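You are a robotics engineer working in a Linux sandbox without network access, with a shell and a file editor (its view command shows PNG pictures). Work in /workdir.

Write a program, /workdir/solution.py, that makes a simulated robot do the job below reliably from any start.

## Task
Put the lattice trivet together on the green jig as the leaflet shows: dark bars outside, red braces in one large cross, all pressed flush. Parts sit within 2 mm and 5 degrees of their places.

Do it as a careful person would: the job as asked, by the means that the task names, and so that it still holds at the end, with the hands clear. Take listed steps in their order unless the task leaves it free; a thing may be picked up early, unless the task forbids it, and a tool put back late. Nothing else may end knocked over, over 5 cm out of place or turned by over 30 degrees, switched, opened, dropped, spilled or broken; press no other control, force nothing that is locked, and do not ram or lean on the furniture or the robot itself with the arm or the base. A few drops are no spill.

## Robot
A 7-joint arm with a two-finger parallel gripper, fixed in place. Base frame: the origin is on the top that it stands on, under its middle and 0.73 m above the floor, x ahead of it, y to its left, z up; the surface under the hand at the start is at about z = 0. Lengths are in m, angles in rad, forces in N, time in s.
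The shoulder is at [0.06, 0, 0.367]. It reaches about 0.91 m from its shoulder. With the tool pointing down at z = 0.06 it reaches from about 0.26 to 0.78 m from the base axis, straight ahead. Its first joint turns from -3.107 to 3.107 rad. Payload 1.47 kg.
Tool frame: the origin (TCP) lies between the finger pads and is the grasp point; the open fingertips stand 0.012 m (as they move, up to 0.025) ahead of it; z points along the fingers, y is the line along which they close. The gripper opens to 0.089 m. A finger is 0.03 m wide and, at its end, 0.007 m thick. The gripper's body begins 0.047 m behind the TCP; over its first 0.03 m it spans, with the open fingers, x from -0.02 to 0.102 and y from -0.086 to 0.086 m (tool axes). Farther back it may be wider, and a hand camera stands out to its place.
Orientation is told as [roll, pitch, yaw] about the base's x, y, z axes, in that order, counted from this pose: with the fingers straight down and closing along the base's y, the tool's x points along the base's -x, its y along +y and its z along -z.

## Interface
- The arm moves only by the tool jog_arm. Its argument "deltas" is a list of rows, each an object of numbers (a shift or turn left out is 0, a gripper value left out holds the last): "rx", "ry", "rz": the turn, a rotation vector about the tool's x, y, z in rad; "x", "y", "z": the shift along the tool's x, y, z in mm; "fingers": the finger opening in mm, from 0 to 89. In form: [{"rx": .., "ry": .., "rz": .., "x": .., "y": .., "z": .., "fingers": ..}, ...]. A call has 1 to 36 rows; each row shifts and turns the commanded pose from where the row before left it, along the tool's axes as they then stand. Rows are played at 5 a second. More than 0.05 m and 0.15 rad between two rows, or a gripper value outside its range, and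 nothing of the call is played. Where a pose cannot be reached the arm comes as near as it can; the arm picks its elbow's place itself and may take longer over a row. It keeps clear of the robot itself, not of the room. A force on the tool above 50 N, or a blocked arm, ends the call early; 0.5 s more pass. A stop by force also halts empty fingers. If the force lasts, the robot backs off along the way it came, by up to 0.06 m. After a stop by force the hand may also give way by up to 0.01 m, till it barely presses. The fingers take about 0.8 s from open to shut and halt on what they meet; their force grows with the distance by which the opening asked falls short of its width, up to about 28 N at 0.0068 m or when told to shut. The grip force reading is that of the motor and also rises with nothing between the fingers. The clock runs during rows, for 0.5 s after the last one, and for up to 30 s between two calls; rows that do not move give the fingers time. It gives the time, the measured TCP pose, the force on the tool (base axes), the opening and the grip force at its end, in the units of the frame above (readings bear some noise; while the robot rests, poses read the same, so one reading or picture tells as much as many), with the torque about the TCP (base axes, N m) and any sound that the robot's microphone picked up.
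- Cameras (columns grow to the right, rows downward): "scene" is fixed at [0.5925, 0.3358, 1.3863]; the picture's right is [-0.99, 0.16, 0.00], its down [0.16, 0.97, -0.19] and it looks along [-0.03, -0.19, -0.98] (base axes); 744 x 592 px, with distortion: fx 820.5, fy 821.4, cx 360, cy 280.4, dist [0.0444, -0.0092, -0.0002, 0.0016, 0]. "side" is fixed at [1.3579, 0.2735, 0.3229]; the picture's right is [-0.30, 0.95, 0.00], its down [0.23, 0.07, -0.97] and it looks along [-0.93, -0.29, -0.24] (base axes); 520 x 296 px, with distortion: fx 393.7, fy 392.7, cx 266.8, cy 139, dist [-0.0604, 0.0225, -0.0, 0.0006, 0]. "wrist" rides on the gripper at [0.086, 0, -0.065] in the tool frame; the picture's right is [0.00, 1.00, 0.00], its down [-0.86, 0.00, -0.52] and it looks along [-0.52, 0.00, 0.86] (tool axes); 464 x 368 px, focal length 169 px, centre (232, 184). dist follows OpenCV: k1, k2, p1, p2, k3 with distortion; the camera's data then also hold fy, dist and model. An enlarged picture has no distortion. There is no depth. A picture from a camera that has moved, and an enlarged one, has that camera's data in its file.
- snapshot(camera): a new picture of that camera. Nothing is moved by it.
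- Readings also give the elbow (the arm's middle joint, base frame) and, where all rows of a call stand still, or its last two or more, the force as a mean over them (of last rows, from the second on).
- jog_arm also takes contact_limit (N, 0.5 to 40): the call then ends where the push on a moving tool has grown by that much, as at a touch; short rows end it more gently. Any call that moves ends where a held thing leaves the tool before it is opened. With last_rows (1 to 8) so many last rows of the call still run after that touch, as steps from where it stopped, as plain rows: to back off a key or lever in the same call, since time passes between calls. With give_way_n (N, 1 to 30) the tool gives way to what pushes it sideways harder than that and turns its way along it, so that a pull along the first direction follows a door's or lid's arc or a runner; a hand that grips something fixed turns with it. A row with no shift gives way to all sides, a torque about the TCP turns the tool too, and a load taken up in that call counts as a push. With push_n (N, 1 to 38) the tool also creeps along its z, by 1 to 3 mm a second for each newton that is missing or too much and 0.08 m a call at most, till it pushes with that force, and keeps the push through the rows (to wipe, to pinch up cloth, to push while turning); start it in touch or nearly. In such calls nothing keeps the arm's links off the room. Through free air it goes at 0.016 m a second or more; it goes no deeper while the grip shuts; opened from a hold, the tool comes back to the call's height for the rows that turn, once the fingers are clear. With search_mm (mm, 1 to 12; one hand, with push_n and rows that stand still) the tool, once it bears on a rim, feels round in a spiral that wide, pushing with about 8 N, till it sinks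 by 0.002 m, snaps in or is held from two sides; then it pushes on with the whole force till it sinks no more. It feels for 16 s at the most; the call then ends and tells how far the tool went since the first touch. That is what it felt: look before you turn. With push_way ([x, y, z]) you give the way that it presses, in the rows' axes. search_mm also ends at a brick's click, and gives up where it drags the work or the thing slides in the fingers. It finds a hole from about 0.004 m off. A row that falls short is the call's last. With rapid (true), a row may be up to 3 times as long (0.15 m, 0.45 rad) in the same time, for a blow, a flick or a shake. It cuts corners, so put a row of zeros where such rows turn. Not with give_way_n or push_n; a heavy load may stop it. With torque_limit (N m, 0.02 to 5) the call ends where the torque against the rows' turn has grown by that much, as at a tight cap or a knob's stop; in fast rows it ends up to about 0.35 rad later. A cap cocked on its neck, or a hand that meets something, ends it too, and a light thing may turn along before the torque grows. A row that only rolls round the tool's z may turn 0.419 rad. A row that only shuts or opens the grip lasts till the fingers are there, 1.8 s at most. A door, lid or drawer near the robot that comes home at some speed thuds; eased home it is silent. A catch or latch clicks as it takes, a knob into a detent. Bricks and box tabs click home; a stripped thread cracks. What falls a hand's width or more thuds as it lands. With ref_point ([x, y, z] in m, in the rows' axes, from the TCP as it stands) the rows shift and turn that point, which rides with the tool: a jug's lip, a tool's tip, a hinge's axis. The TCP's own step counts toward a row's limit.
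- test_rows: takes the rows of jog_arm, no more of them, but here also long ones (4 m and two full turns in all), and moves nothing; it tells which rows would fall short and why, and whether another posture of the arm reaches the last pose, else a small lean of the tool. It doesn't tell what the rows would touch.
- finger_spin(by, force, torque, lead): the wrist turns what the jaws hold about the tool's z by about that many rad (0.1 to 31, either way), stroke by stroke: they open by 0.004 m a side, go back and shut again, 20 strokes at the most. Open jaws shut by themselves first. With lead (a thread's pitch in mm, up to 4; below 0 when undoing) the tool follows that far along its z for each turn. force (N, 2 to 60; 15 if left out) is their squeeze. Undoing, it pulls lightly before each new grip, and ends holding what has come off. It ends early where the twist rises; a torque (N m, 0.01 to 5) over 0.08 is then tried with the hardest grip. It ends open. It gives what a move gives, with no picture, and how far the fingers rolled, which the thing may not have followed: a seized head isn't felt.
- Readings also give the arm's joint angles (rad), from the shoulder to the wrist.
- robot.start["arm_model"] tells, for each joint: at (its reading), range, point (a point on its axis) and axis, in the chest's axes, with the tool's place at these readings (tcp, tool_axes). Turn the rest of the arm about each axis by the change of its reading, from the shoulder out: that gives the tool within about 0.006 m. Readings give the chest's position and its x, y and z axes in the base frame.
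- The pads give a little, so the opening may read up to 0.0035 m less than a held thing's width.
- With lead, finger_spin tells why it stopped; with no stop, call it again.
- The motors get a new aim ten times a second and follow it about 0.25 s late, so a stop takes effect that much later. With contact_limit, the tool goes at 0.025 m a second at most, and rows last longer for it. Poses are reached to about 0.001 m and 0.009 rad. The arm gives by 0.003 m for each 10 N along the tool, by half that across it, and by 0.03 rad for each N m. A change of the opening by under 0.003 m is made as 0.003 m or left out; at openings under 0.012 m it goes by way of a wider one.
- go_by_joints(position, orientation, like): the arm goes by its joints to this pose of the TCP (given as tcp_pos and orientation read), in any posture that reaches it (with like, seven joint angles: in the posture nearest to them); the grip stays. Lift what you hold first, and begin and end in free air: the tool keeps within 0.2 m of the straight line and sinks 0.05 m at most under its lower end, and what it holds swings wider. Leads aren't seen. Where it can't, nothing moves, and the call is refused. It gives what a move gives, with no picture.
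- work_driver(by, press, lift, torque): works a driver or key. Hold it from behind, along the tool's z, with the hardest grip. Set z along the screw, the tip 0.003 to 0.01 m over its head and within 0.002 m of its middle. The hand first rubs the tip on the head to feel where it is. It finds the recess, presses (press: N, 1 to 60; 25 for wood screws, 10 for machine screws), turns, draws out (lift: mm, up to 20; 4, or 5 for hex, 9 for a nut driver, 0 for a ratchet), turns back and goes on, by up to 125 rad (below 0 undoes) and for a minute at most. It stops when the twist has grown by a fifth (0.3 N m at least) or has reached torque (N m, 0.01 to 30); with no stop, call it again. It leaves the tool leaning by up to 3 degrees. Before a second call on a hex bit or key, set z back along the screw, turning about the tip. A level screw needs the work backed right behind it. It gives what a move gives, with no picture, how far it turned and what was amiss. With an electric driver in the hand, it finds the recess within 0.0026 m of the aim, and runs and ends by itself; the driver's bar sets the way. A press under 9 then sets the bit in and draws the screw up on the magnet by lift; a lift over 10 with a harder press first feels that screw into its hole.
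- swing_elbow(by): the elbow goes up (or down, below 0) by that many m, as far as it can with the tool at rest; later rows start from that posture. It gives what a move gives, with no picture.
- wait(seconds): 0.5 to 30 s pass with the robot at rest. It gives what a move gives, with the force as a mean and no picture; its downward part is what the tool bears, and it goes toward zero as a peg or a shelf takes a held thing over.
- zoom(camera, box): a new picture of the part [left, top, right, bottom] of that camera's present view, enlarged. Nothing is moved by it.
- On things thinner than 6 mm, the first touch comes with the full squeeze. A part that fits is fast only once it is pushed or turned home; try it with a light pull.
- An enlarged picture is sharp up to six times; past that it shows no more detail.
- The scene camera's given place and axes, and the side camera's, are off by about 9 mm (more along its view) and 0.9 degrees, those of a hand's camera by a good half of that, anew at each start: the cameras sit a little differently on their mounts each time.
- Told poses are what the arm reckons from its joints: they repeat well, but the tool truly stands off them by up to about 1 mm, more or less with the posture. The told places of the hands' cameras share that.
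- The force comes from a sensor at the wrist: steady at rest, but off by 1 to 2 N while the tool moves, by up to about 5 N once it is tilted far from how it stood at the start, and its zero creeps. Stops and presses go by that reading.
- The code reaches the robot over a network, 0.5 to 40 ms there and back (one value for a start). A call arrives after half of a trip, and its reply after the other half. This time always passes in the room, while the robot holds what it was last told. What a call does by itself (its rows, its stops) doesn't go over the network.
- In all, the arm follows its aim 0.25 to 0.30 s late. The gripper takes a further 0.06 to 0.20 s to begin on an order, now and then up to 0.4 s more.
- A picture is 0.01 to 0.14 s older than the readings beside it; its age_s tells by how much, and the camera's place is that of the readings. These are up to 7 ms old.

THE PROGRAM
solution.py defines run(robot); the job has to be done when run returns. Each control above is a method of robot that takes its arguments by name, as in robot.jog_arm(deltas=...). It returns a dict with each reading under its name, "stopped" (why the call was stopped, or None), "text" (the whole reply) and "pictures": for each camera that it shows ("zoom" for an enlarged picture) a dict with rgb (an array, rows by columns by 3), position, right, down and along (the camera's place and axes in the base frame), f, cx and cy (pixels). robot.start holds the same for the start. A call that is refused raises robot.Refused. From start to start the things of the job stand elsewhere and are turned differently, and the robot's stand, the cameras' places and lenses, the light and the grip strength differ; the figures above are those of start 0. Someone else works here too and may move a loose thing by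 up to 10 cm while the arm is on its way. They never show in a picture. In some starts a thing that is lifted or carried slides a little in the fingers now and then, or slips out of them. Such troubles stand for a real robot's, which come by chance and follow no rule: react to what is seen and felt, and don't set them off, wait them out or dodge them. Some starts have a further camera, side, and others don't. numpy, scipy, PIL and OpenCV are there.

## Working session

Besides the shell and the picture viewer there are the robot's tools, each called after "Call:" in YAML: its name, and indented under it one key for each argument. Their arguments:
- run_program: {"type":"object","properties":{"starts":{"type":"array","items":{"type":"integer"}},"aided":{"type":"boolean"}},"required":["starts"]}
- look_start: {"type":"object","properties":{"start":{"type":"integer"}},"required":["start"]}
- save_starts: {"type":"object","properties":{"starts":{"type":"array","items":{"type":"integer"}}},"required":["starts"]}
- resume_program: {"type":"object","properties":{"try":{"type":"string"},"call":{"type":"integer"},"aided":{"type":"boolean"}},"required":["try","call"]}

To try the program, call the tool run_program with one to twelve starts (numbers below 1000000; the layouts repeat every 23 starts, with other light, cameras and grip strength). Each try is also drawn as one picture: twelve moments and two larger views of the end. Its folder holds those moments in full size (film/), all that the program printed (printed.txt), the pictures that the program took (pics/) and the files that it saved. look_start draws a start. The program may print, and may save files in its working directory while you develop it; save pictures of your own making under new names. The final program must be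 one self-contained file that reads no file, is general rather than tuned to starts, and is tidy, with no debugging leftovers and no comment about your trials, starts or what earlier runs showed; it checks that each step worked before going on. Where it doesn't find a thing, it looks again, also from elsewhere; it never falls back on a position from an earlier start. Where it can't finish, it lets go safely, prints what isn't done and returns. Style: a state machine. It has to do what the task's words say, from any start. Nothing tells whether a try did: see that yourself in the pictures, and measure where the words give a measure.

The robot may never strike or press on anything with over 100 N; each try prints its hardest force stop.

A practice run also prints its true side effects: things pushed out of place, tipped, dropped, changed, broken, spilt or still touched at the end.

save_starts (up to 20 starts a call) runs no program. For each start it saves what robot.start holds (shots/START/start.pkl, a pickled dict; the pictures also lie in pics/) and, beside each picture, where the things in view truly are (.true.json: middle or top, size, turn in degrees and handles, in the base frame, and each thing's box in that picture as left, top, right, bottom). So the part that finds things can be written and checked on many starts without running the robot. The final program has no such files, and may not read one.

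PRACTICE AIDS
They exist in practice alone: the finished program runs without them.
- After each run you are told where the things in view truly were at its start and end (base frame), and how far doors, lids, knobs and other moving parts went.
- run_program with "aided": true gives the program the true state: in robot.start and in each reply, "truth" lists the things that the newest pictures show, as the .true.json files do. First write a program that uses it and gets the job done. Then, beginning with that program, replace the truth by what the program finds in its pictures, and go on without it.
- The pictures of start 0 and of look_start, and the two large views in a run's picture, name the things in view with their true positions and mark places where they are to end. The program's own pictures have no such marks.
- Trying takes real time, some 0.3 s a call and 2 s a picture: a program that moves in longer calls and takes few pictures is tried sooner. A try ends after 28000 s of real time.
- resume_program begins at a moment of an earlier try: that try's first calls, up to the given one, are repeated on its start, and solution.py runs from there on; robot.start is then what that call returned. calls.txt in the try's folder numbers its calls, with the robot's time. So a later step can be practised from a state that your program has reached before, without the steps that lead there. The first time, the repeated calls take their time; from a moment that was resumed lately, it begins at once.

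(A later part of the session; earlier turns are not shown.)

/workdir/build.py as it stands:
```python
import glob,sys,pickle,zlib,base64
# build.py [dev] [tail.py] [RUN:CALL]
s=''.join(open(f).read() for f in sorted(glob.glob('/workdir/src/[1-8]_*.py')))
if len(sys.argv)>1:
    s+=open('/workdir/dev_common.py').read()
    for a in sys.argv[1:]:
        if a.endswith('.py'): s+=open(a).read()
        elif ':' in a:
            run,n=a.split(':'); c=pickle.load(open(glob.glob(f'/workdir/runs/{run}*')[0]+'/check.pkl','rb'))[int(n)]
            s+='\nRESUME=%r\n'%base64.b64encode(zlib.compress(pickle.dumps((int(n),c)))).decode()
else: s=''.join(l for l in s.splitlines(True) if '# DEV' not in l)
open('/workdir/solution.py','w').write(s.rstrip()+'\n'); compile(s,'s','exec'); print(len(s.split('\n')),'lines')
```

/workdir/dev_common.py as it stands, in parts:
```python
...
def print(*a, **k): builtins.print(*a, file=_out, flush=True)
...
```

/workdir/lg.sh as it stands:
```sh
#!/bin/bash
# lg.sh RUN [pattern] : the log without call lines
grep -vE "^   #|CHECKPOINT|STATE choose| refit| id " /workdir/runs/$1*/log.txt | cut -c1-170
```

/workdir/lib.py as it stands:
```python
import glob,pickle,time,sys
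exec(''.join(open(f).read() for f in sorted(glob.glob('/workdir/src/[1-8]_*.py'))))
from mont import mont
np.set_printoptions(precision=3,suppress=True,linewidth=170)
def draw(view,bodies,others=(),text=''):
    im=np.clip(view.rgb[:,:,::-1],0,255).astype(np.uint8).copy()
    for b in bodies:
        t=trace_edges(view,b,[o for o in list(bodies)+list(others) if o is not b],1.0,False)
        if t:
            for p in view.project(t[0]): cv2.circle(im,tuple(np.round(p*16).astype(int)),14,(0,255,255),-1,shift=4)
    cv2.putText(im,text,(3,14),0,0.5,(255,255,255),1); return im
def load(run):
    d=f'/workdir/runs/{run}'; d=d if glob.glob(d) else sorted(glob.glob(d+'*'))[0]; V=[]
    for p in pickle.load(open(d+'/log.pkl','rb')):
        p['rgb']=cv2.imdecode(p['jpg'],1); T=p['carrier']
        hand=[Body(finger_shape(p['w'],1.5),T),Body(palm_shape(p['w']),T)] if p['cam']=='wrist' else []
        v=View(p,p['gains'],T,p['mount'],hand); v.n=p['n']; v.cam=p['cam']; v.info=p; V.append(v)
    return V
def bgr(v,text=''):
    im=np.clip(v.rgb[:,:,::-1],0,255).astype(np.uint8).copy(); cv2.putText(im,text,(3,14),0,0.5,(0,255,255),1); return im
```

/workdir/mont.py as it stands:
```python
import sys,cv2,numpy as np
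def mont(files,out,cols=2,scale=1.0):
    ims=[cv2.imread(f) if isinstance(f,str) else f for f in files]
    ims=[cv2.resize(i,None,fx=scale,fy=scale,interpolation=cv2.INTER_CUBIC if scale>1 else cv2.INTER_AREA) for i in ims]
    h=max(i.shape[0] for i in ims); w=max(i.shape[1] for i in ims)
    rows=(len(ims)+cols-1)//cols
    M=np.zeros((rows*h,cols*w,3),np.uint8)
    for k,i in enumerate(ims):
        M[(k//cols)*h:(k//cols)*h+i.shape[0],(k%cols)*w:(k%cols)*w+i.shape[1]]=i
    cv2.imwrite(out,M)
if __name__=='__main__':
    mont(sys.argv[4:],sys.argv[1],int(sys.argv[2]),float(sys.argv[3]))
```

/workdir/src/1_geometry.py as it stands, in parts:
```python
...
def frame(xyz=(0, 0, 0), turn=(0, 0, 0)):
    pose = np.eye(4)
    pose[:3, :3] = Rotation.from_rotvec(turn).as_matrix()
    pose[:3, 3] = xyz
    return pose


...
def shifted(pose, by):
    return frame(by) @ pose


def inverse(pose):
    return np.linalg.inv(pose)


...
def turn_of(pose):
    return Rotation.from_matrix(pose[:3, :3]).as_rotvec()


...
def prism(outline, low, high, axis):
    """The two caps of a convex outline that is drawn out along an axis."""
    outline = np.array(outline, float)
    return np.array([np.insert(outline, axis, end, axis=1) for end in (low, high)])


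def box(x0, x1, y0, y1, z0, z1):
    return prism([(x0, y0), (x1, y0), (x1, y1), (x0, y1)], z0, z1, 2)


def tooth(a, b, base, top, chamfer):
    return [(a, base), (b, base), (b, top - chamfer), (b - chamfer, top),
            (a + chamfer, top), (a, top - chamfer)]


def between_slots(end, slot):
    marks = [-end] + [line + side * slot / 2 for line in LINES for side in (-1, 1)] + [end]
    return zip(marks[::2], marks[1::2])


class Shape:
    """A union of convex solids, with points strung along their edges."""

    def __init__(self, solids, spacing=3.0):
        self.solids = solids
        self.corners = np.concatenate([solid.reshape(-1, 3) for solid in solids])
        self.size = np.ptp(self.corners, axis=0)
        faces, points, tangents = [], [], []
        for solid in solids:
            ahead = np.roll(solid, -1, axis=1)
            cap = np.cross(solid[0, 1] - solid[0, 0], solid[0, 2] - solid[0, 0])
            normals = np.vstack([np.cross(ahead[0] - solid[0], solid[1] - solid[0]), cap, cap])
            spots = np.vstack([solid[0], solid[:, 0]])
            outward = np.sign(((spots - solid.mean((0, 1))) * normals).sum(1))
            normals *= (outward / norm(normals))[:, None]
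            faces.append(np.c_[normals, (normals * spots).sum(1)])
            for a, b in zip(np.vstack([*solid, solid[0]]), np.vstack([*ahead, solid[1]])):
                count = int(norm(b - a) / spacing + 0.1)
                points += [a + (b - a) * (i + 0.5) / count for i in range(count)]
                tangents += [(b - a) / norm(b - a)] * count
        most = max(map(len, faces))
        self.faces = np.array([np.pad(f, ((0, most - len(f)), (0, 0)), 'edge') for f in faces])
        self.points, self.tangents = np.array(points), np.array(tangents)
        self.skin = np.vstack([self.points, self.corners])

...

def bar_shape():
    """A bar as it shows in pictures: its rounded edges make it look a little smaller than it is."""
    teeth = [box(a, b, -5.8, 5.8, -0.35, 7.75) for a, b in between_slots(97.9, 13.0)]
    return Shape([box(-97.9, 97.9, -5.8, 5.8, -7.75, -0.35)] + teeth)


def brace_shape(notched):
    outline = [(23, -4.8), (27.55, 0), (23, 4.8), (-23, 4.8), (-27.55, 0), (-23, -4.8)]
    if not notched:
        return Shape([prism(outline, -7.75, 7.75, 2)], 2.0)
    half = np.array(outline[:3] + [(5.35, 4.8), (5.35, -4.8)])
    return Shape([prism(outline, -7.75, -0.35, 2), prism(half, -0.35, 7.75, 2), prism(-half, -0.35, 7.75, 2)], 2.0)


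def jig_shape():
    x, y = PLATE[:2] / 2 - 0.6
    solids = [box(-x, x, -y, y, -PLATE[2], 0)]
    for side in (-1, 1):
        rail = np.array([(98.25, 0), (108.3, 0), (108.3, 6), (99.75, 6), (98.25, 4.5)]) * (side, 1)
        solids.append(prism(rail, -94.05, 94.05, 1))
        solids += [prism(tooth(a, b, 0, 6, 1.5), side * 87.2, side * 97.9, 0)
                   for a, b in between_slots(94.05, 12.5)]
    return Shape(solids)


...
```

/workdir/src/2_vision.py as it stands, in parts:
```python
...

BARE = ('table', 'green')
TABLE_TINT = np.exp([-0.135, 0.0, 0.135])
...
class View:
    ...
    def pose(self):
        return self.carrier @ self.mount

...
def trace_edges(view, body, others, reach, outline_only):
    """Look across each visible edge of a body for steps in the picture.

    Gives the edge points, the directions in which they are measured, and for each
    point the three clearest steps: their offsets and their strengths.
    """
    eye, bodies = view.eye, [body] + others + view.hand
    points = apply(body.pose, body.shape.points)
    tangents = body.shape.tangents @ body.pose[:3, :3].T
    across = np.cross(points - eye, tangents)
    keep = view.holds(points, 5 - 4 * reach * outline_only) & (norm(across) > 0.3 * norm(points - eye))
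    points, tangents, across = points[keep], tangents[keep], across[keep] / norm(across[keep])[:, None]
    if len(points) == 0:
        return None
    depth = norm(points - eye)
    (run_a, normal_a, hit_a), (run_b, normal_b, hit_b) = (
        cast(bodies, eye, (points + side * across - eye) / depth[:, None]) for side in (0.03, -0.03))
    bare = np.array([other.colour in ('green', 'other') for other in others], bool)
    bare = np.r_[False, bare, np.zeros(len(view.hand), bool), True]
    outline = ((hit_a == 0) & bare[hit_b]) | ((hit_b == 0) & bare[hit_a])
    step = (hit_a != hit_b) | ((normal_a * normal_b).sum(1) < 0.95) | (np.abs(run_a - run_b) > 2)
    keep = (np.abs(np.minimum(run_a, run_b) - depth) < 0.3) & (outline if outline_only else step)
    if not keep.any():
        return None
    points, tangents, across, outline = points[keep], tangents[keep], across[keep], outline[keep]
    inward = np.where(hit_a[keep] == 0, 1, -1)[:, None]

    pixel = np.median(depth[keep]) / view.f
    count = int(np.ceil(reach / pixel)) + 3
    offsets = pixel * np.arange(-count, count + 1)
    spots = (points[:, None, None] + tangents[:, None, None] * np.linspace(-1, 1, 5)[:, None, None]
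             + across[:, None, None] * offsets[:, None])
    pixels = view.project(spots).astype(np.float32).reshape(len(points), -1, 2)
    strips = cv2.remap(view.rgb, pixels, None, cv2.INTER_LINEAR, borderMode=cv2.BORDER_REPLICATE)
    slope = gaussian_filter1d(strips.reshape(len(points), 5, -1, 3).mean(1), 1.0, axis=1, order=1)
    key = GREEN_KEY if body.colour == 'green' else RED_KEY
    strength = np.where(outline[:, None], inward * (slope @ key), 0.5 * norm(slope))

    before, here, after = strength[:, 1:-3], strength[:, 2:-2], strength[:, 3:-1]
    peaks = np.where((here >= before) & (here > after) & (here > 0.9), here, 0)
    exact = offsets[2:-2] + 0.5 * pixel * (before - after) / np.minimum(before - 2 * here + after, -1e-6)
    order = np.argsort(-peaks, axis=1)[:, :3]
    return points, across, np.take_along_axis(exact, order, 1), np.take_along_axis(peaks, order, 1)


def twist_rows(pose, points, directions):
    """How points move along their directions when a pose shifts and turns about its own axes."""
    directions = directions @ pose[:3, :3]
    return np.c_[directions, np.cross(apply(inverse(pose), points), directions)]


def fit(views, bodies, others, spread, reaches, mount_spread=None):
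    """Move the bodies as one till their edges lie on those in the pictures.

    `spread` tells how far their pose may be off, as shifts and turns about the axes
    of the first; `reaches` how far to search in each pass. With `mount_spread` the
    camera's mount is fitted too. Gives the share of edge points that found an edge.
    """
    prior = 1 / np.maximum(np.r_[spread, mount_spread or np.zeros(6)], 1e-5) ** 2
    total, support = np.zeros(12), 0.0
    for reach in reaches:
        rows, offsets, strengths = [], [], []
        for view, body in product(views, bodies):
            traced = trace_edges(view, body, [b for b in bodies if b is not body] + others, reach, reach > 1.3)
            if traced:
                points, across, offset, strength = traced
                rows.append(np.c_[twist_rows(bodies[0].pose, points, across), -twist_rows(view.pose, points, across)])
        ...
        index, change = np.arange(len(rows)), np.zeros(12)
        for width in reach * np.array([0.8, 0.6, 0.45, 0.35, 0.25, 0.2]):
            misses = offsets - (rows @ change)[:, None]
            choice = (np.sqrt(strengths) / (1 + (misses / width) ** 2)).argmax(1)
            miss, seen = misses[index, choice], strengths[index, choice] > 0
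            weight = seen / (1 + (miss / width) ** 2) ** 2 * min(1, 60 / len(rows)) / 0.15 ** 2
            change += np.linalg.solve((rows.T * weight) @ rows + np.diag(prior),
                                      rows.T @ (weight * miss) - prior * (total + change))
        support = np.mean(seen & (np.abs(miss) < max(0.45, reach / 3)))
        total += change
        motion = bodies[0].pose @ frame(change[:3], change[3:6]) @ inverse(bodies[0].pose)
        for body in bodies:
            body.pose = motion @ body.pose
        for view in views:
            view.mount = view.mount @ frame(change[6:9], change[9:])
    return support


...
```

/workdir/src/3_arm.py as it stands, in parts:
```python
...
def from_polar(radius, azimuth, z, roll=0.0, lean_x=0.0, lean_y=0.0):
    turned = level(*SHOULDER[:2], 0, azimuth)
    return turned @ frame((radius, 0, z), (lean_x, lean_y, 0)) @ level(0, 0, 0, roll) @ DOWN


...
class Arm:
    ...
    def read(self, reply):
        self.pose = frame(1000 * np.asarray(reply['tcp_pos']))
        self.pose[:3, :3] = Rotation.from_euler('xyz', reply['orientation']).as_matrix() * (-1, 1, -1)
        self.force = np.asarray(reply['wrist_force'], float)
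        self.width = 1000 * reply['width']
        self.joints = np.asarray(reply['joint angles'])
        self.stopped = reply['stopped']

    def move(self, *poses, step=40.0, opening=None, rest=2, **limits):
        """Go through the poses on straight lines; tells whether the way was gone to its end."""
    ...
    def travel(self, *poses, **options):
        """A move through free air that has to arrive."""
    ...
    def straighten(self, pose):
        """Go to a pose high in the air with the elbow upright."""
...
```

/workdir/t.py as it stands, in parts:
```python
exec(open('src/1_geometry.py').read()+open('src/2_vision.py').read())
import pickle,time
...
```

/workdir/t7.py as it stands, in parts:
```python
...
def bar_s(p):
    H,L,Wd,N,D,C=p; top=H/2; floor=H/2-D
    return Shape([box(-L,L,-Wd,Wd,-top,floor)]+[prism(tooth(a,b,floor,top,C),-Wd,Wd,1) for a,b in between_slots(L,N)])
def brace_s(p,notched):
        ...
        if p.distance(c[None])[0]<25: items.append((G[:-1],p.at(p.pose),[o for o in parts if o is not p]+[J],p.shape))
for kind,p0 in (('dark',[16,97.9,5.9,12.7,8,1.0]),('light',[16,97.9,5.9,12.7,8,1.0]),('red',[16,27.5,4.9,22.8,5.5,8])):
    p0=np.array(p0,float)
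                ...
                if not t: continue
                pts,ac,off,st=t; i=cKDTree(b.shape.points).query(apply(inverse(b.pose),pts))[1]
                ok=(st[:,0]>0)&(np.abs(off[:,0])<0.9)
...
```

```bash
cd /workdir && ./lg.sh 013_start7 | grep -vE "STATE|grasp" | head -62 | cut -c1-130; echo; ./lg.sh 013_start9 | grep -vE "STATE|grasp"| head -40| cut -c1-130
```

```text
    jig 0.897390535161433 [ 398.669 -298.573   11.944] [-0.    -0.001 -3.142] [-5.357 -1.084 12.659] [-0.007  0.007  0.005]
    scene 0.9716312056737588 [-8.705 -0.931 20.156] [-0.009  0.01   0.009]
    held free 0.85 0.045 0.43 [-3.463  0.064 22.121] d [ 0.478  0.064 -0.271] [-0.007  5.808  0.118]
    held 0.82 [-3.636  0.062 22.383] d [ 0.305  0.062 -0.009] [0.012 0.072 0.165]
    held free 0.88 0.023 0.77 [-3.308  0.043 21.647] d [ 0.329 -0.018 -0.736] [-0.033  8.55   0.658]
    held 0.86 [-3.607  0.042 22.371] d [ 0.029 -0.019 -0.013] [0.019 0.048 0.586]
    lattice 0.69 [-0.19  -0.207  0.364] [ 0.305 -0.539  0.401]
    err [ 0.018  0.01  -8.984] [ 2.755  1.51  -0.389] release 0.0
    above 4 0.08424552880336478 [0.73  0.605]
    proud 12 0.18125006075555916
Setback: the part is not where it was.
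    held free 0.91 0.025 0.73 [-3.385  0.038 23.464] d [-0.661  0.038 -0.154] [-0.261 10.779  0.619]
    held 0.92 [-3.466  0.026 23.609] d [-0.742  0.026 -0.009] [-0.026  0.03   0.728]
    held free 0.88 0.05 0.7 [-3.295  0.018 23.428] d [ 0.171 -0.008 -0.181] [-0.332 10.351  0.348]
    held 0.86 [-3.593  0.007 23.59 ] d [-0.127 -0.02  -0.019] [-0.041  0.008  0.321]
    lattice 0.82 [-0.062 -0.296 -0.058] [ 0.181 -0.3    0.367]
    err [ 0.236  0.457 -9.244] [-2.455  0.998 -0.116] release 0.0
    above 4 4.246475021298245 [ 0.892 -0.244]
    above 10 2.8464750212982395 [0.378 0.254]
Setback: the part did not go in.
    held free 0.87 0.047 1.48 [-2.665  0.041 22.794] d [ 0.928  0.035 -0.796] [-0.076 20.772  0.088]
    held 0.81 [-3.32   0.039 23.583] d [ 0.273  0.032 -0.007] [-0.011  0.045  0.094]
    lattice 0.84 [-0.436 -0.373  0.059] [ 0.025 -0.372  0.641]
    err [-0.291  0.461 -9.353] [-5.624 -0.885  0.246] release 0.0
    above 4 0.7505112262921259 [0.033 0.258]
    proud 12 -0.01874993924444368
    held free 0.94 0.028 0.82 [-2.738  0.027 22.341] d [ 0.739  0.027 -0.689] [-0.06  10.12   1.643]
    held 0.95 [-3.131  0.02  23.017] d [ 0.346  0.02  -0.013] [0.005 0.045 1.486]
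    held free 0.81 0.005 1.2 [-4.063  0.024 21.818] d [-0.932  0.005 -1.199] [-0.118  4.632 -0.277]
    held 0.89 [-3.108  0.043 22.991] d [ 0.023  0.023 -0.025] [ 0.017 -0.008 -0.514]
    lattice 0.81 [-0.207 -0.219  0.001] [ 0.629 -0.255  0.325]
    err [ 0.35  -0.064 -8.968] [-3.956 -0.116  4.951] release 0.0
    above 4 0.9701842466665269 [0.493 0.128]
    proud 12 -0.1187499392444451
    held free 0.93 0.074 0.84 [-3.187  0.006 22.003] d [-0.089  0.006 -0.488] [-0.123 11.623  1.435]
    held 0.91 [-3.475 -0.004 22.47 ] d [-0.377 -0.004 -0.021] [ 0.012 -0.001  1.323]
    held free 0.87 0.017 0.8 [-3.349 -0.027 21.671] d [ 0.126 -0.023 -0.799] [-0.065 -2.28   0.508]
    held 0.93 [-3.514 -0.015 22.442] d [-0.039 -0.011 -0.028] [-0.     0.013  0.213]
    lattice 0.82 [-0.489 -0.067 -0.2  ] [ 0.107 -0.445  0.311]
    err [ 0.386 -0.592 -8.88 ] [-3.463  4.572  1.506] release 0.0
    above 4 4.181740844110088 [ 0.46  -0.195]
    above 10 3.0817408441100866 [ 0.654 -0.195]
Setback: the part did not go in.
    held free 0.91 0.02 1.31 [-3.148  0.02  21.886] d [ 0.366  0.035 -0.556] [-0.062 19.022 -1.195]
    held 0.89 [-3.625  0.004 22.431] d [-0.111  0.02  -0.011] [ 0.02   0.028 -1.311]
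    lattice 0.83 [-0.362 -0.223 -0.123] [ 0.096 -0.366 -0.41 ]
    err [ 0.624  0.076 -9.212] [0.549 1.523 0.279] release 0.0
    above 4 0.9152796658805826 [ 0.678 -0.029]
    proud 12 -0.21874993924444652
    held free 1.0 0.063 0.78 [-3.49   0.07  24.832] d [-0.233  0.07  -0.713] [ 0.014  9.129 -0.232]
    held 1.0 [-3.222  0.084 25.536] d [ 0.035  0.084 -0.01 ] [ 0.     0.079 -0.065]
    held free 1.0 0.029 0.83 [-3.493  0.046 24.74 ] d [-0.271 -0.038 -0.795] [-0.005  9.076  0.609]
    held 0.99 [-3.221  0.037 25.524] d [ 0.002 -0.048 -0.011] [-0.001  0.046  0.619]
    lattice 0.86 [-0.215 -0.37  -0.11 ] [ 0.776 -0.649 -0.173]
    err [  0.15   -0.042 -18.591] [ 2.699 -2.98   3.232] release 0.0
    above 4 0.3912405811823163 [ 0.169 -0.354]
    proud 12 -0.1187499392444451
    held free 1.0 0.049 0.8 [-3.766  0.014 24.71 ] d [-0.171  0.014 -0.082] [-0.009 11.854  1.823]
    held 0.96 [-3.632  0.01  24.782] d [-0.037  0.01  -0.01 ] [-0.003  0.035  1.982]
    held free 0.99 0.03 1.29 [-3.92  -0.018 24.13 ] d [-0.288 -0.028 -0.652] [-0.047 18.235 -1.288]
    held 0.96 [-3.588  0.001 24.774] d [ 0.044 -0.009 -0.008] [-0.002  0.033 -0.87 ]
    lattice 0.86 [-0.4   -0.11   0.012] [ 0.245 -0.415 -0.388]

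    jig 0.8780062739630533 [ 355.164 -281.621   12.127] [-0.     0.     2.351] [-8.853 -3.171  5.448] [-0.004  0.004  0.003]
    scene 0.9588652482269504 [ -3.934 -13.38  -17.328] [-0.006  0.    -0.007]
    held free 0.83 0.064 0.47 [-3.308 -0.343 22.038] d [-0.178 -0.343 -0.467] [-0.104  2.386  5.246]
    held 0.83 [-3.569 -0.323 22.49 ] d [-0.438 -0.323 -0.016] [-0.02  -0.005  5.218]
    held free 0.87 0.007 0.98 [-3.512 -0.333 21.511] d [ 0.057 -0.01  -0.978] [-0.094  8.478  0.422]
    held 0.85 [-2.911 -0.275 22.476] d [ 0.657  0.048 -0.013] [ 0.021 -0.024  0.528]
    lattice 0.89 [ 0.652 -0.445  0.19 ] [0.168 0.07  0.119]
    err [-0.364 -0.057 -8.935] [ 2.413 -1.351 -1.436] release 0.0
    above 4 -0.4655740526670087 [ 0.26  -0.273]
    proud 12 -0.10218089323061719
    held free 0.96 0.014 1.26 [68.628  0.027 28.484] d [-0.152  0.027 -0.431] [-0.503 18.652  4.507]
    held 0.9 [69.482  0.043 28.959] d [0.702 0.043 0.045] [-0.662  0.096  5.158]
    held free 0.92 0.033 1.06 [68.769  0.117 28.342] d [-0.713  0.074 -0.617] [-0.049 14.572  0.866]
    held 0.89 [69.581  0.138 28.747] d [ 0.099  0.095 -0.212] [-0.105  0.039  1.286]
    lattice 0.8 [-0.804 -0.122 -0.105] [ 0.107  0.132 -0.371]
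    err [ 0.556  0.391 -9.149] [ 5.936 -1.346 -4.096] release 0.0
    above 4 4.945346225629287 [1.281 0.248]
    above 10 1.1453462256292894 [0.584 0.176]
    proud 12 -0.10218089323061719
    held free 0.77 0.077 1.74 [-2.567 -0.267 20.224] d [-0.164 -0.267 -1.271] [-0.07  22.439  3.158]
    held 0.77 [-2.567 -0.267 20.224] d [-0.164 -0.267 -1.271] [-0.07  22.439  3.158]
    held free 0.79 0.005 0.55 [-3.076 -0.229 19.96 ] d [-0.509  0.038 -0.264] [-0.037  7.918 -0.239]
    held 0.79 [-2.952 -0.223 20.259] d [-0.385  0.044  0.036] [ 0.016  0.089 -0.008]
    lattice 0.8 [ 0.092 -0.418 -0.048] [0.14  0.409 0.003]
    err [-0.039  0.418 -9.651] [ 2.276 -5.667 -0.154] release 0.0
    above 4 7.949476606205295 [0.285 0.276]
    above 10 2.9494766062052946 [-0.371  0.206]
Setback: the part did not go in.
    held free 0.78 0.003 2.81 [-3.142 -0.304 19.191] d [-0.19  -0.081 -1.068] [-0.223 41.226  0.717]
    held 0.78 [-3.142 -0.304 19.191] d [-0.19  -0.081 -1.068] [-0.223 41.226  0.717]
    lattice 0.79 [ 0.365 -0.566 -0.379] [ 0.031  0.403 -0.179]
    err [-0.376  0.334 -9.11 ] [ 4.811  1.561 -1.623] release 0.0
    above 4 8.115203408715104 [-0.24   0.263]
    above 10 4.315203408715099 [-0.203  0.335]
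Setback: the part did not go in.
    held free 0.79 0.004 2.37 [-3.2   -0.372 18.645] d [-0.058 -0.067 -0.546] [-0.337 35.384  0.979]
    held 0.79 [-3.2   -0.372 18.645] d [-0.058 -0.067 -0.546] [-0.337 35.384  0.979]
    lattice 0.77 [ 0.24  -0.434 -0.229] [0.119 0.392 0.132]
    err [-1.177  0.344 -9.514] [ 3.756 -2.036  1.668] release 0.0
    above 4 7.884358990861649 [-0.513  0.132]
```

```bash
cd /workdir && cat > dev_d.py <<'EOF'


def main(job, state):
    arm = job.arm; arm.robot.verbose = False
    def err(tag):
        e = inverse(arm.aim) @ arm.pose; print(tag, e[:3, 3].round(2), (1000 * turn_of(e)).round(1), arm.joints)
    for roll in (0.6, -1.0):
        P = from_polar(450, -0.6, 150, roll)
        arm.straighten(from_polar(450, -0.6, 300, roll)); arm.travel(P); err('arrive')
        for d, step, rest, kw in ((1, 1, 2, {}), (2, 2, 2, {}), (2, 1, 2, {}), (4, 4, 2, {}), (4, 2, 0, {}), (2, 1, 2, dict(contact_limit=5))):
            for k in range(6):
                arm.move(shifted(arm.aim, (0, 0, -d)), step=d / round(d / step) + 1e-6, rest=rest, **kw); err(f'd{d} s{step} r{rest} {len(kw)}')
            arm.move(rest=8); err('   rest')
            arm.travel(P); err('   back')
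EOF
python3 build.py dev_d.py
```

```text
1439 lines
```

Call:
run_program:
  starts: [7]

```text
start 7: the program ran to its end; ended at 137 s after 100 calls; force stops 0; side effects: none; picture: runs/014_start7/film.png
truly, at the start (base frame, m): 
truly, at the end (base frame, m): 
placed 0 real 107 cpu 0 calls 100 pics 0 t 136
```

```bash
cd /workdir && head -50 runs/014_start7/log.txt; tail -50 runs/014_start7/log.txt | cut -c1-60 | head -26
```

```text
arrive [-0.3  -0.19  0.1 ] [ 0.  -6.   0.4] [-0.539  0.239 -0.059  2.316  0.021  0.592 -0.614]
d1 s1 r2 0 [-0.2  -0.19 -0.1 ] [ 0.  -4.   0.4] [-0.539  0.243 -0.059  2.316  0.021  0.588 -0.614]
d1 s1 r2 0 [-0.4   0.21  0.  ] [ 0.  -6.   0.4] [-0.539  0.244 -0.059  2.316  0.021  0.586 -0.616]
d1 s1 r2 0 [-0.    0.01 -0.1 ] [ 0.  -6.   0.4] [-0.539  0.248 -0.059  2.316  0.021  0.583 -0.616]
d1 s1 r2 0 [-0.1  -0.09  0.2 ] [ 0.  -6.   0.4] [-0.539  0.25  -0.058  2.316  0.023  0.579 -0.616]
d1 s1 r2 0 [-0.5  -0.09  0.2 ] [ 0.  -6.   0.4] [-0.539  0.253 -0.058  2.316  0.023  0.578 -0.616]
d1 s1 r2 0 [-0.2   0.01  0.1 ] [ 0.  -6.   0.4] [-0.541  0.255 -0.058  2.318  0.023  0.574 -0.616]
   rest [-0.2   0.01  0.1 ] [ 0.  -6.   0.4] [-0.541  0.255 -0.058  2.316  0.023  0.574 -0.616]
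   back [-0.2  -0.09 -0.1 ] [ 0.  -4.   0.4] [-0.539  0.239 -0.059  2.316  0.021  0.59  -0.614]
d2 s2 r2 0 [-0.5  -0.09  0.  ] [ 0.  -6.   0.4] [-0.539  0.244 -0.059  2.316  0.021  0.585 -0.616]
d2 s2 r2 0 [-0.3  -0.29  0.3 ] [ 0.  -6.   0.4] [-0.539  0.25  -0.059  2.318  0.023  0.579 -0.616]
d2 s2 r2 0 [-0.4  -0.09  0.2 ] [ 0.  -6.   0.4] [-0.539  0.255 -0.059  2.318  0.023  0.574 -0.616]
d2 s2 r2 0 [-0.4  -0.39  0.3 ] [ 0.  -6.   0.4] [-0.539  0.26  -0.058  2.318  0.024  0.569 -0.618]
d2 s2 r2 0 [-0.1   0.31 -0.2 ] [ 0.  -4.   0.4] [-0.539  0.265 -0.058  2.316  0.024  0.565 -0.618]
d2 s2 r2 0 [0.3  0.21 0.  ] [ 0.  -4.   0.4] [-0.541  0.271 -0.058  2.316  0.024  0.559 -0.618]
   rest [0.2  0.21 0.  ] [ 0.  -4.   0.4] [-0.541  0.271 -0.058  2.316  0.024  0.559 -0.618]
   back [-0.4  -0.19  0.1 ] [ 0.  -4.   0.4] [-0.539  0.239 -0.059  2.316  0.021  0.59  -0.616]
d2 s1 r2 0 [-0.1   0.01 -0.5 ] [ 0.  -6.   0.4] [-0.539  0.243 -0.059  2.316  0.023  0.586 -0.616]
d2 s1 r2 0 [-0.    0.41 -0.3 ] [ 0.  -4.   0.4] [-0.539  0.25  -0.059  2.316  0.023  0.581 -0.616]
d2 s1 r2 0 [-0.1   0.41 -0.1 ] [ 0.  -4.   0.4] [-0.539  0.255 -0.059  2.316  0.023  0.576 -0.618]
d2 s1 r2 0 [-0.    0.21 -0.1 ] [ 0.  -6.   0.4] [-0.539  0.26  -0.059  2.316  0.024  0.569 -0.618]
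d2 s1 r2 0 [-0.1   0.21  0.3 ] [ 0.  -4.   0.4] [-0.539  0.265 -0.059  2.316  0.024  0.564 -0.618]
d2 s1 r2 0 [-0.    0.31  0.2 ] [-0.  -6.  -1.6] [-0.593  0.271 -0.007  2.318 -0.002  0.557 -0.6  ]
   rest [-0.    0.31  0.2 ] [-0.  -4.  -1.6] [-0.593  0.271 -0.007  2.318  0.     0.559 -0.6  ]
   back [-0.5   0.21 -0.1 ] [ 0.  -4.   0.4] [-0.592  0.239 -0.007  2.316 -0.002  0.59  -0.6  ]
d4 s4 r2 0 [-0.1   0.21 -0.5 ] [ 0.  -6.   0.4] [-0.592  0.248 -0.007  2.316  0.     0.581 -0.6  ]
d4 s4 r2 0 [-0.    0.01 -0.3 ] [ 0.  -4.   0.4] [-0.592  0.258 -0.007  2.316  0.     0.571 -0.6  ]
d4 s4 r2 0 [0.2  0.31 0.1 ] [ 0.  -4.   0.4] [-0.592  0.271 -0.009  2.316  0.     0.559 -0.6  ]
d4 s4 r2 0 [-0.5   0.21  0.2 ] [-0.  -6.  -1.6] [-0.592  0.281 -0.009  2.318  0.     0.546 -0.6  ]
d4 s4 r2 0 [ 0.1   0.31 -0.1 ] [-0.  -4.  -1.6] [-0.592  0.291 -0.009  2.318  0.     0.538 -0.6  ]
d4 s4 r2 0 [0.4  0.41 0.1 ] [-0.  -4.  -1.6] [-0.592  0.302 -0.009  2.318  0.     0.525 -0.6  ]
   rest [0.3  0.31 0.1 ] [-0.  -4.  -1.6] [-0.592  0.302 -0.009  2.318  0.     0.525 -0.6  ]
   back [0.2  0.21 0.1 ] [ 0.  -4.   0.4] [-0.59   0.241 -0.01   2.314  0.     0.592 -0.6  ]
d4 s2 r0 0 [-0.1   0.11  0.  ] [ 0.  -6.   0.4] [-0.59   0.25  -0.01   2.314  0.     0.581 -0.6  ]
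d4 s2 r0 0 [-0.1   0.21 -0.3 ] [ 0.  -6.   0.4] [-0.59   0.258 -0.01   2.316  0.     0.571 -0.6  ]
d4 s2 r0 0 [0.1  0.11 0.6 ] [ 0.  -6.   0.4] [-0.588  0.272 -0.01   2.316  0.002  0.557 -0.6  ]
d4 s2 r0 0 [0.3  0.21 0.4 ] [ 0.  -6.   0.4] [-0.588  0.283 -0.01   2.316  0.002  0.548 -0.6  ]
d4 s2 r0 0 [ 0.3   0.31 -0.2 ] [-0.  -6.  -1.6] [-0.588  0.29  -0.01   2.318  0.002  0.538 -0.6  ]
d4 s2 r0 0 [ 0.5   0.21 -0.7 ] [-0.  -4.  -1.6] [-0.588  0.3   -0.01   2.318  0.002  0.527 -0.6  ]
   rest [0.3  0.21 0.5 ] [-0.  -4.  -1.6] [-0.588  0.302 -0.01   2.318  0.002  0.525 -0.6  ]
   back [-0.   -0.29 -0.3 ] [ 0.  -4.   0.4] [-0.586  0.239 -0.012  2.314  0.002  0.592 -0.6  ]
d2 s1 r2 1 [ 0.2  -0.09  0.2 ] [ 0.  -4.   0.4] [-0.586  0.244 -0.012  2.314  0.002  0.585 -0.6  ]
d2 s1 r2 1 [0.2  0.11 0.4 ] [ 0.  -6.   0.4] [-0.586  0.251 -0.012  2.314  0.002  0.579 -0.6  ]
d2 s1 r2 1 [ 0.1  -0.09  0.5 ] [ 0.  -6.   0.4] [-0.586  0.257 -0.012  2.316  0.002  0.574 -0.6  ]
d2 s1 r2 1 [ 0.2  -0.09 -0.4 ] [ 0.  -6.   0.4] [-0.586  0.258 -0.012  2.316  0.002  0.571 -0.6  ]
d2 s1 r2 1 [ 0.2   0.01 -0.1 ] [ 0.  -4.   0.4] [-0.586  0.265 -0.012  2.316  0.002  0.565 -0.6  ]
d2 s1 r2 1 [ 0.5  -0.19  0.  ] [ 0.  -4.   0.4] [-0.586  0.271 -0.012  2.316  0.002  0.559 -0.6  ]
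   rest [ 0.5  -0.19  0.  ] [-0.  -4.  -1.6] [-0.586  0.271 -0.012  2.316  0.002  0.559 -0.6  ]
   back [-0.3  -0.39  0.2 ] [ 0.  -4.   0.4] [-0.585  0.239 -0.014  2.316  0.002  0.59  -0.6  ]
arrive [-0.48  0.32 -0.4 ] [ 0.   2.  -3.4] [-0.592  0.236 -0.007  2.321  0.     0.583  0.998]
arrive [-0.48  0.32 -0.4 ] [ 0.   2.  -3.4] [-0.592  0.236 -
d1 s1 r2 0 [-0.09 -0.2  -0.3 ] [ 2.   2.  -3.4] [-0.592  0.2
d1 s1 r2 0 [-0.29 -0.09 -0.2 ] [ 2.   2.  -3.4] [-0.592  0.2
d1 s1 r2 0 [-0.39  0.01 -0.2 ] [ 2.   2.  -3.4] [-0.592  0.2
d1 s1 r2 0 [-0.18  0.21 -0.3 ] [ 2.   2.  -3.4] [-0.592  0.2
d1 s1 r2 0 [-0.39  0.01 -0.1 ] [ 2.   2.  -3.4] [-0.592  0.2
d1 s1 r2 0 [-0.39  0.11  0.  ] [ 2.   2.  -3.4] [-0.592  0.2
   rest [-0.39  0.11 -0.1 ] [ 2.   2.  -3.4] [-0.592  0.251 
   back [-0.  -0.5  0.3] [ 2.   2.  -3.4] [-0.59   0.239 -0.
d2 s2 r2 0 [-0.48  0.22 -0.3 ] [ 2.   2.  -3.4] [-0.59   0.2
d2 s2 r2 0 [-0.58  0.22 -0.1 ] [ 2.   2.  -3.4] [-0.59   0.2
d2 s2 r2 0 [-0.39  0.01  0.  ] [ 2.   2.  -3.4] [-0.59   0.2
d2 s2 r2 0 [-0.49 -0.08  0.  ] [ 2.   2.  -3.4] [-0.59   0.2
d2 s2 r2 0 [-0.49  0.02  0.1 ] [ 2.   2.  -3.4] [-0.59   0.2
d2 s2 r2 0 [-0.39 -0.19  0.4 ] [ 2.   2.  -3.4] [-0.588  0.2
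   rest [-0.39 -0.19  0.4 ] [ 2.   2.  -3.4] [-0.588  0.267 
   back [-0.29 -0.09 -0.2 ] [ 2.   2.  -3.4] [-0.586  0.236 
d2 s1 r2 0 [-0.6  -0.28  0.1 ] [ 2.   2.  -3.4] [-0.586  0.2
d2 s1 r2 0 [-0.08  0.2  -0.1 ] [ 2.   2.  -3.4] [-0.586  0.2
d2 s1 r2 0 [-0.29  0.11  0.3 ] [ 0.   2.  -3.4] [-0.586  0.2
d2 s1 r2 0 [0.01 0.1  0.4 ] [ 2.   2.  -3.4] [-0.586  0.257 
d2 s1 r2 0 [ 0.01  0.   -0.4 ] [ 2.   2.  -3.4] [-0.586  0.2
d2 s1 r2 0 [0.01 0.   0.1 ] [ 2.   2.  -3.4] [-0.586  0.267 
   rest [ 0.01 -0.1   0.1 ] [ 2.   2.  -3.4] [-0.586  0.267 
   back [0.01 0.1  0.  ] [ 2.   4.  -3.4] [-0.585  0.237 -0.
d4 s4 r2 0 [0.01 0.   0.2 ] [ 2.   2.  -3.4] [-0.585  0.248 
```

```bash
cd /workdir && grep -B3 -A1 -E "above 10 4.33|above 10 4.408" runs/013_start10/log.txt | cut -c1-260; grep -m1 -o "stopped in row.*" runs/012_start7/log.txt; grep -h -o "stopped in row.*" runs/013*/log.txt | sed 's/row [0-9]*//' | sort | uniq -c; grep -h "stopped\|commanded" runs/013_start10/calls.txt | head -2 | cut -c1-600
```

```text
   #128 jog n14 {'contact_limit': 4} [ 402.5 -271.7   45.1] F [2.0, -0.4, 1.1] w 12.0 M [-0.04, 0.03, 0.03] t 152.4 stopped in row 7: the force on the tool changed by as much as was asked; the commanded pose now lies on the ro {'stopped in row 7': "the force o
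    above 4 4.530788045377243 [ 0.788 -0.41 ]
   #129 jog n10 {'contact_limit': 10} [ 402.5 -272.2   44.9] F [0.8, 0.4, 1.5] w 12.0 M [-0.01, 0.1, 0.02] t 154.4 stopped in row 7: the force on the tool changed by as much as was asked; the commanded pose now lies on the ro {'stopped in row 7': "the force on
    above 10 4.330788045377247 [0.792 0.089]
   #130 jog n4  [ 401.7 -272.    52. ] F [0.3, 0.3, -0.3] w 12.0 M [-0.02, 0.04, 0.0] t 155.7  {'mean force': [0.13, 0.33, -0.32]}
--
   #137 jog n14 {'contact_limit': 4} [ 402.5 -272.3   44.8] F [0.5, 0.0, 0.7] w 12.0 M [-0.01, 0.06, 0.01] t 162.2 stopped in row 8: the force on the tool changed by as much as was asked; the commanded pose now lies on the ro {'stopped in row 8': "the force on
    above 4 4.408540854029731 [0.581 0.027]
   #138 jog n9 {'contact_limit': 10} [ 402.4 -272.3   44.8] F [0.8, 0.3, 1.2] w 12.0 M [0.02, 0.13, -0.01] t 163.8 stopped in row 5: the force on the tool changed by as much as was asked; the commanded pose now lies on the ro {'stopped in row 5': "the force on
    above 10 4.408540854029731 [0.481 0.027]
   #139 jog n5  [ 401.8 -272.2   52.8] F [0.0, 0.1, -0.4] w 12.0 M [-0.01, 0.0, 0.0] t 165.3  {'mean force': [-0.02, 0.12, -0.33]}
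stopped in row 22: the force on the tool changed by as much as was asked; the commanded pose now lies on the row's line, as far along as the tool got {'stopped in row 22': "the force on the tool changed by as much as was asked; the commanded pose now lies on the row's line, as far along as the tool got"}
      1 stopped in : the force on the tool changed by as much as was asked; the commanded pose now lies on the r {'mean force': [-2.68, 3.01, 10.3], 'stopped in row 14': "the force on the tool changed by as much as was asked; the commanded pose now lies on the row's line, as far along as the tool got"}
      1 stopped in : the force on the tool changed by as much as was asked; the commanded pose now lies on the r {'mean force': [-2.97, 3.49, 10.65], 'stopped in row 13': "the force on the tool changed by as much as was asked; the commanded pose now lies on the row's line, as far along as the tool got"}
      2 stopped in : the force on the tool changed by as much as was asked; the commanded pose now lies on the r {'stopped in row 10': "the force on the tool changed by as much as was asked; the commanded pose now lies on the row's line, as far along as the tool got"}
      5 stopped in : the force on the tool changed by as much as was asked; the commanded pose now lies on the r {'stopped in row 11': "the force on the tool changed by as much as was asked; the commanded pose now lies on the row's line, as far along as the tool got"}
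      5 stopped in : the force on the tool changed by as much as was asked; the commanded pose now lies on the r {'stopped in row 12': "the force on the tool changed by as much as was asked; the commanded pose now lies on the row's line, as far along as the tool got"}
      7 stopped in : the force on the tool changed by as much as was asked; the commanded pose now lies on the r {'stopped in row 13': "the force on the tool changed by as much as was asked; the commanded pose now lies on the row's line, as far along as the tool got"}
      9 stopped in : the force on the tool changed by as much as was asked; the commanded pose now lies on the r {'stopped in row 14': "the force on the tool changed by as much as was asked; the commanded pose now lies on the row's line, as far along as the tool got"}
      1 stopped in : the force on the tool changed by as much as was asked; the commanded pose now lies on the r {'stopped in row 15': "the force on the tool changed by as much as was asked; the commanded pose now lies on the row's line, as far along as the tool got"}
      5 stopped in : the force on the tool changed by as much as was asked; the commanded pose now lies on the r {'stopped in row 20': "the force on the tool changed by as much as was asked; the commanded pose now lies on the row's line, as far along as the tool got"}
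      4 stopped in : the force on the tool changed by as much as was asked; the commanded pose now lies on the r {'stopped in row 21': "the force on the tool changed by as much as was asked; the commanded pose now lies on the row's line, as far along as the tool got"}
      1 stopped in : the force on the tool changed by as much as was asked; the commanded pose now lies on the r {'stopped in row 22': "the force on the tool changed by as much as was asked; the commanded pose now lies on the row's line, as far along as the tool got"}
      1 stopped in : the force on the tool changed by as much as was asked; the commanded pose now lies on the ro {'mean force': [-3.03, 2.75, 10.56], 'stopped in row 6': "the force on the tool changed by as much as was asked; the commanded pose now lies on the row's line, as far along as the tool got"}
      1 stopped in : the force on the tool changed by as much as was asked; the commanded pose now lies on the ro {'stopped in row 3': "the force on the tool changed by as much as was asked; the commanded pose now lies on the row's line, as far along as the tool got"}
      4 stopped in : the force on the tool changed by as much as was asked; the commanded pose now lies on the ro {'stopped in row 4': "the force on the tool changed by as much as was asked; the commanded pose now lies on the row's line, as far along as the tool got"}
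      7 stopped in : the force on the tool changed by as much as was asked; the commanded pose now lies on the ro {'stopped in row 5': "the force on the tool changed by as much as was asked; the commanded pose now lies on the row's line, as far along as the tool got"}
     13 stopped in : the force on the tool changed by as much as was asked; the commanded pose now lies on the ro {'stopped in row 6': "the force on the tool changed by as much as was asked; the commanded pose now lies on the row's line, as far along as the tool got"}
     13 stopped in : the force on the tool changed by as much as was asked; the commanded pose now lies on the ro {'stopped in row 7': "the force on the tool changed by as much as was asked; the commanded pose now lies on the row's line, as far along as the tool got"}
     11 stopped in : the force on the tool changed by as much as was asked; the commanded pose now lies on the ro {'stopped in row 8': "the force on the tool changed by as much as was asked; the commanded pose now lies on the row's line, as far along as the tool got"}
      4 stopped in : the force on the tool changed by as much as was asked; the commanded pose now lies on the ro {'stopped in row 9': "the force on the tool changed by as much as was asked; the commanded pose now lies on the row's line, as far along as the tool got"}
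```

```bash
cd /workdir && python3 - <<'EOF'
exec(open('lib.py').read())
V=load('013_start10'); print(len(V))
ims=[]
for i in (-9,-6,-3):
    v=V[i]; ims.append(bgr(v,str(v.n)))
for i in (-8,-5,-2):
    v=V[i]; ims.append(bgr(v,str(v.n)))
mont(ims,'pics/a.png',3,1.0)
EOF
```

```text
89
```

View /workdir/pics/a.png

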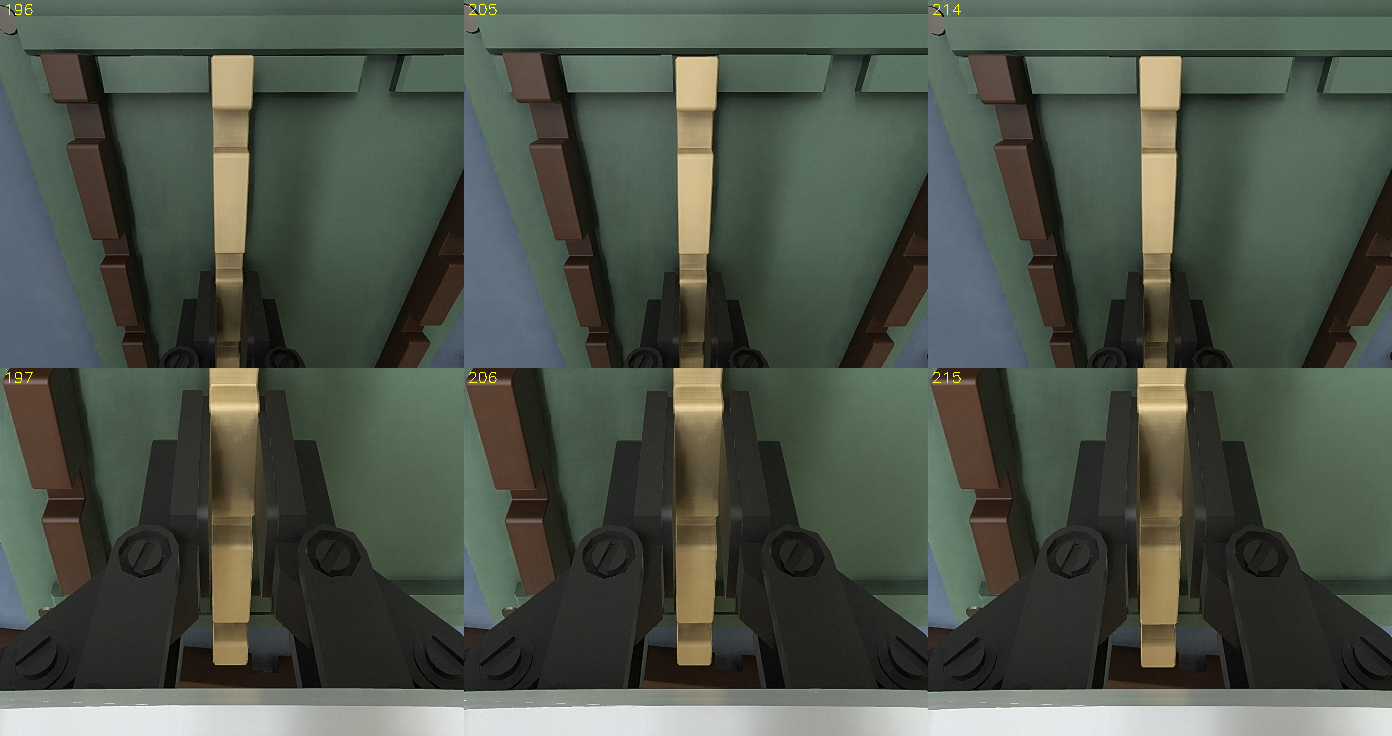

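```bash
cd /workdir && python3 - <<'EOF'
s=open('src/1_geometry.py').read()
old=s[s.index("def bar_shape():"):s.index("def jig_shape():")]
new='''def bar_shape():
    teeth = [box(a, b, -6, 6, 0, 8) for a, b in between_slots(98, 12.7)]
    return Shape([box(-98, 98, -6, 6, -8, 0)] + teeth, rounding=0.8)


def brace_shape(notched):
    outline = [(22.8, -5), (27.8, 0), (22.8, 5), (-22.8, 5), (-27.8, 0), (-22.8, -5)]
    if not notched:
        return Shape([prism(outline, -8, 8, 2)], 2.0, 0.8)
    half = np.array(outline[:3] + [(5.3, 5), (5.3, -5)])
    return Shape([prism(outline, -8, 0, 2), prism(half, 0, 8, 2), prism(-half, 0, 8, 2)], 2.0, 0.8)


'''
s=s.replace(old,new)
s=s.replace("def __init__(self, solids, spacing=3.0):\n        self.solids = solids","def __init__(self, solids, spacing=3.0, rounding=0.0):\n        self.solids, self.rounding = solids, rounding")
open('src/1_geometry.py','w').write(s)
s=open('src/2_vision.py').read()
old=s[s.index("    step = (hit_a != hit_b)"):s.index("    pixel = np.median(depth[keep])")]
new='''    inward = np.where(hit_a != hit_b, np.where(hit_a == 0, 1, -1), np.sign(run_b - run_a) * (np.abs(run_a - run_b) > 2))
    crease = (normal_a * normal_b).sum(1) < 0.95
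    keep = (np.abs(np.minimum(run_a, run_b) - depth) < 0.3) & (outline if outline_only else crease | (inward != 0))
    if not keep.any():
        return None
    points, tangents, across, outline, inward = (a[keep] for a in (points, tangents, across, outline, inward))
    cut = body.shape.rounding * np.minimum(np.abs(across @ body.pose[:3, :3]).sum(1) - 1, 0.41)
    points = points + across * (inward * cut)[:, None]

'''
s=s.replace(old,new)
s=s.replace("inward * (slope @ key)","inward[:, None] * (slope @ key)")
s=s.replace("return points, across, np.take_along_axis(exact","return points, across, inward, np.take_along_axis(exact")
s=s.replace("Gives the edge points, the directions in which they are measured, and for each\n    point the three clearest steps: their offsets and their strengths.","Gives the edge points, the directions in which they are measured, the side on which the body\n    lies (0 at a crease), and for each point the three clearest steps: their offsets and strengths.")
old=s[s.index("    prior = 1 / np.maximum"):s.index("        support = np.mean(")]
new='''    prior = 1 / np.maximum(np.r_[spread, mount_spread or np.zeros(6), SWELL], 1e-5) ** 2
    total, support = np.zeros(13), 0.0
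    for reach in reaches:
        rows, offsets, strengths = [], [], []
        for view, body in product(views, bodies):
            traced = trace_edges(view, body, [b for b in bodies if b is not body] + others, reach, reach > 1.3)
            if traced:
                points, across, inward, offset, strength = traced
                rows.append(np.c_[twist_rows(bodies[0].pose, points, across),
                                  -twist_rows(view.pose, points, across), inward])
                offsets.append(offset)
                strengths.append(strength)
        if sum(map(len, rows)) < 12:
            return 0.0
        rows, offsets, strengths = np.vstack(rows), np.vstack(offsets), np.vstack(strengths)
        index, change, total[12] = np.arange(len(rows)), np.zeros(13), 0.0
        trust = np.where(rows[:, 12], 1.0, CREASE) * min(1, 60 / len(rows)) / 0.15 ** 2
        for width in reach * np.array([0.8, 0.6, 0.45, 0.35, 0.25, 0.2]):
            misses = offsets - (rows @ change)[:, None]
            choice = (np.sqrt(strengths) / (1 + (misses / width) ** 2)).argmax(1)
            miss, seen = misses[index, choice], strengths[index, choice] > 0
            weight = trust * seen / (1 + (miss / width) ** 2) ** 2
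            change += np.linalg.solve((rows.T * weight) @ rows + np.diag(prior),
                                      rows.T @ (weight * miss) - prior * (total + change))
'''
s=s.replace(old,new).replace("frame(change[6:9], change[9:])","frame(change[6:9], change[9:12])").replace("BARE = (","SWELL, CREASE = 0.05, 0.25\nBARE = (")
open('src/2_vision.py','w').write(s)
s=open('t7.py').read()
s=s.replace("[prism(tooth(a,b,floor,top,C),-Wd,Wd,1) for a,b in between_slots(L,N)])","[box(a,b,-Wd,Wd,floor,top) for a,b in between_slots(L,N)],3.0,0.8)").replace("2.0)","2.0,0.8)").replace("pts,ac,off,st=t","pts,ac,inw,off,st=t")
s=s.replace("[16,97.9,5.9,12.7,8,1.0]","[16,98,5.99,12.7,8,1.0]").replace("[16,27.5,4.9,22.8,5.5,8]","[16,27.8,4.99,22.8,5.3,8]")
open('t7.py','w').write(s)
EOF
python3 t7.py
```

```text
dark 30 0.96 [15.866 97.954  5.951 12.815  8.063  1.   ] [  0.012   0.018   0.003   0.016   0.016 200.   ]
dark 30 0.96 [15.853 97.92   5.944 12.859  8.062  1.   ] [  0.012   0.017   0.003   0.016   0.015 200.   ]
dark 30 0.96 [15.849 97.898  5.942 12.887  8.072  1.   ] [  0.012   0.017   0.003   0.016   0.015 200.   ]
light 33 0.98 [15.979 98.033  6.031 12.724  8.048  1.   ] [  0.012   0.016   0.003   0.013   0.014 200.   ]
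light 33 0.99 [15.977 98.049  6.036 12.734  8.053  1.   ] [  0.012   0.016   0.003   0.013   0.014 200.   ]
light 33 0.99 [15.975 98.055  6.037 12.737  8.052  1.   ] [  0.012   0.016   0.003   0.013   0.014 200.   ]
red 48 0.97 [16.012 27.752  4.96  22.921  5.301  8.091] [0.015 0.009 0.005 0.009 0.017 0.034]
red 48 0.97 [16.005 27.735  4.954 22.945  5.302  8.102] [0.015 0.009 0.005 0.009 0.017 0.036]
red 48 0.97 [15.996 27.723  4.951 22.947  5.3    8.1  ] [0.015 0.009 0.005 0.009 0.017 0.036]
```

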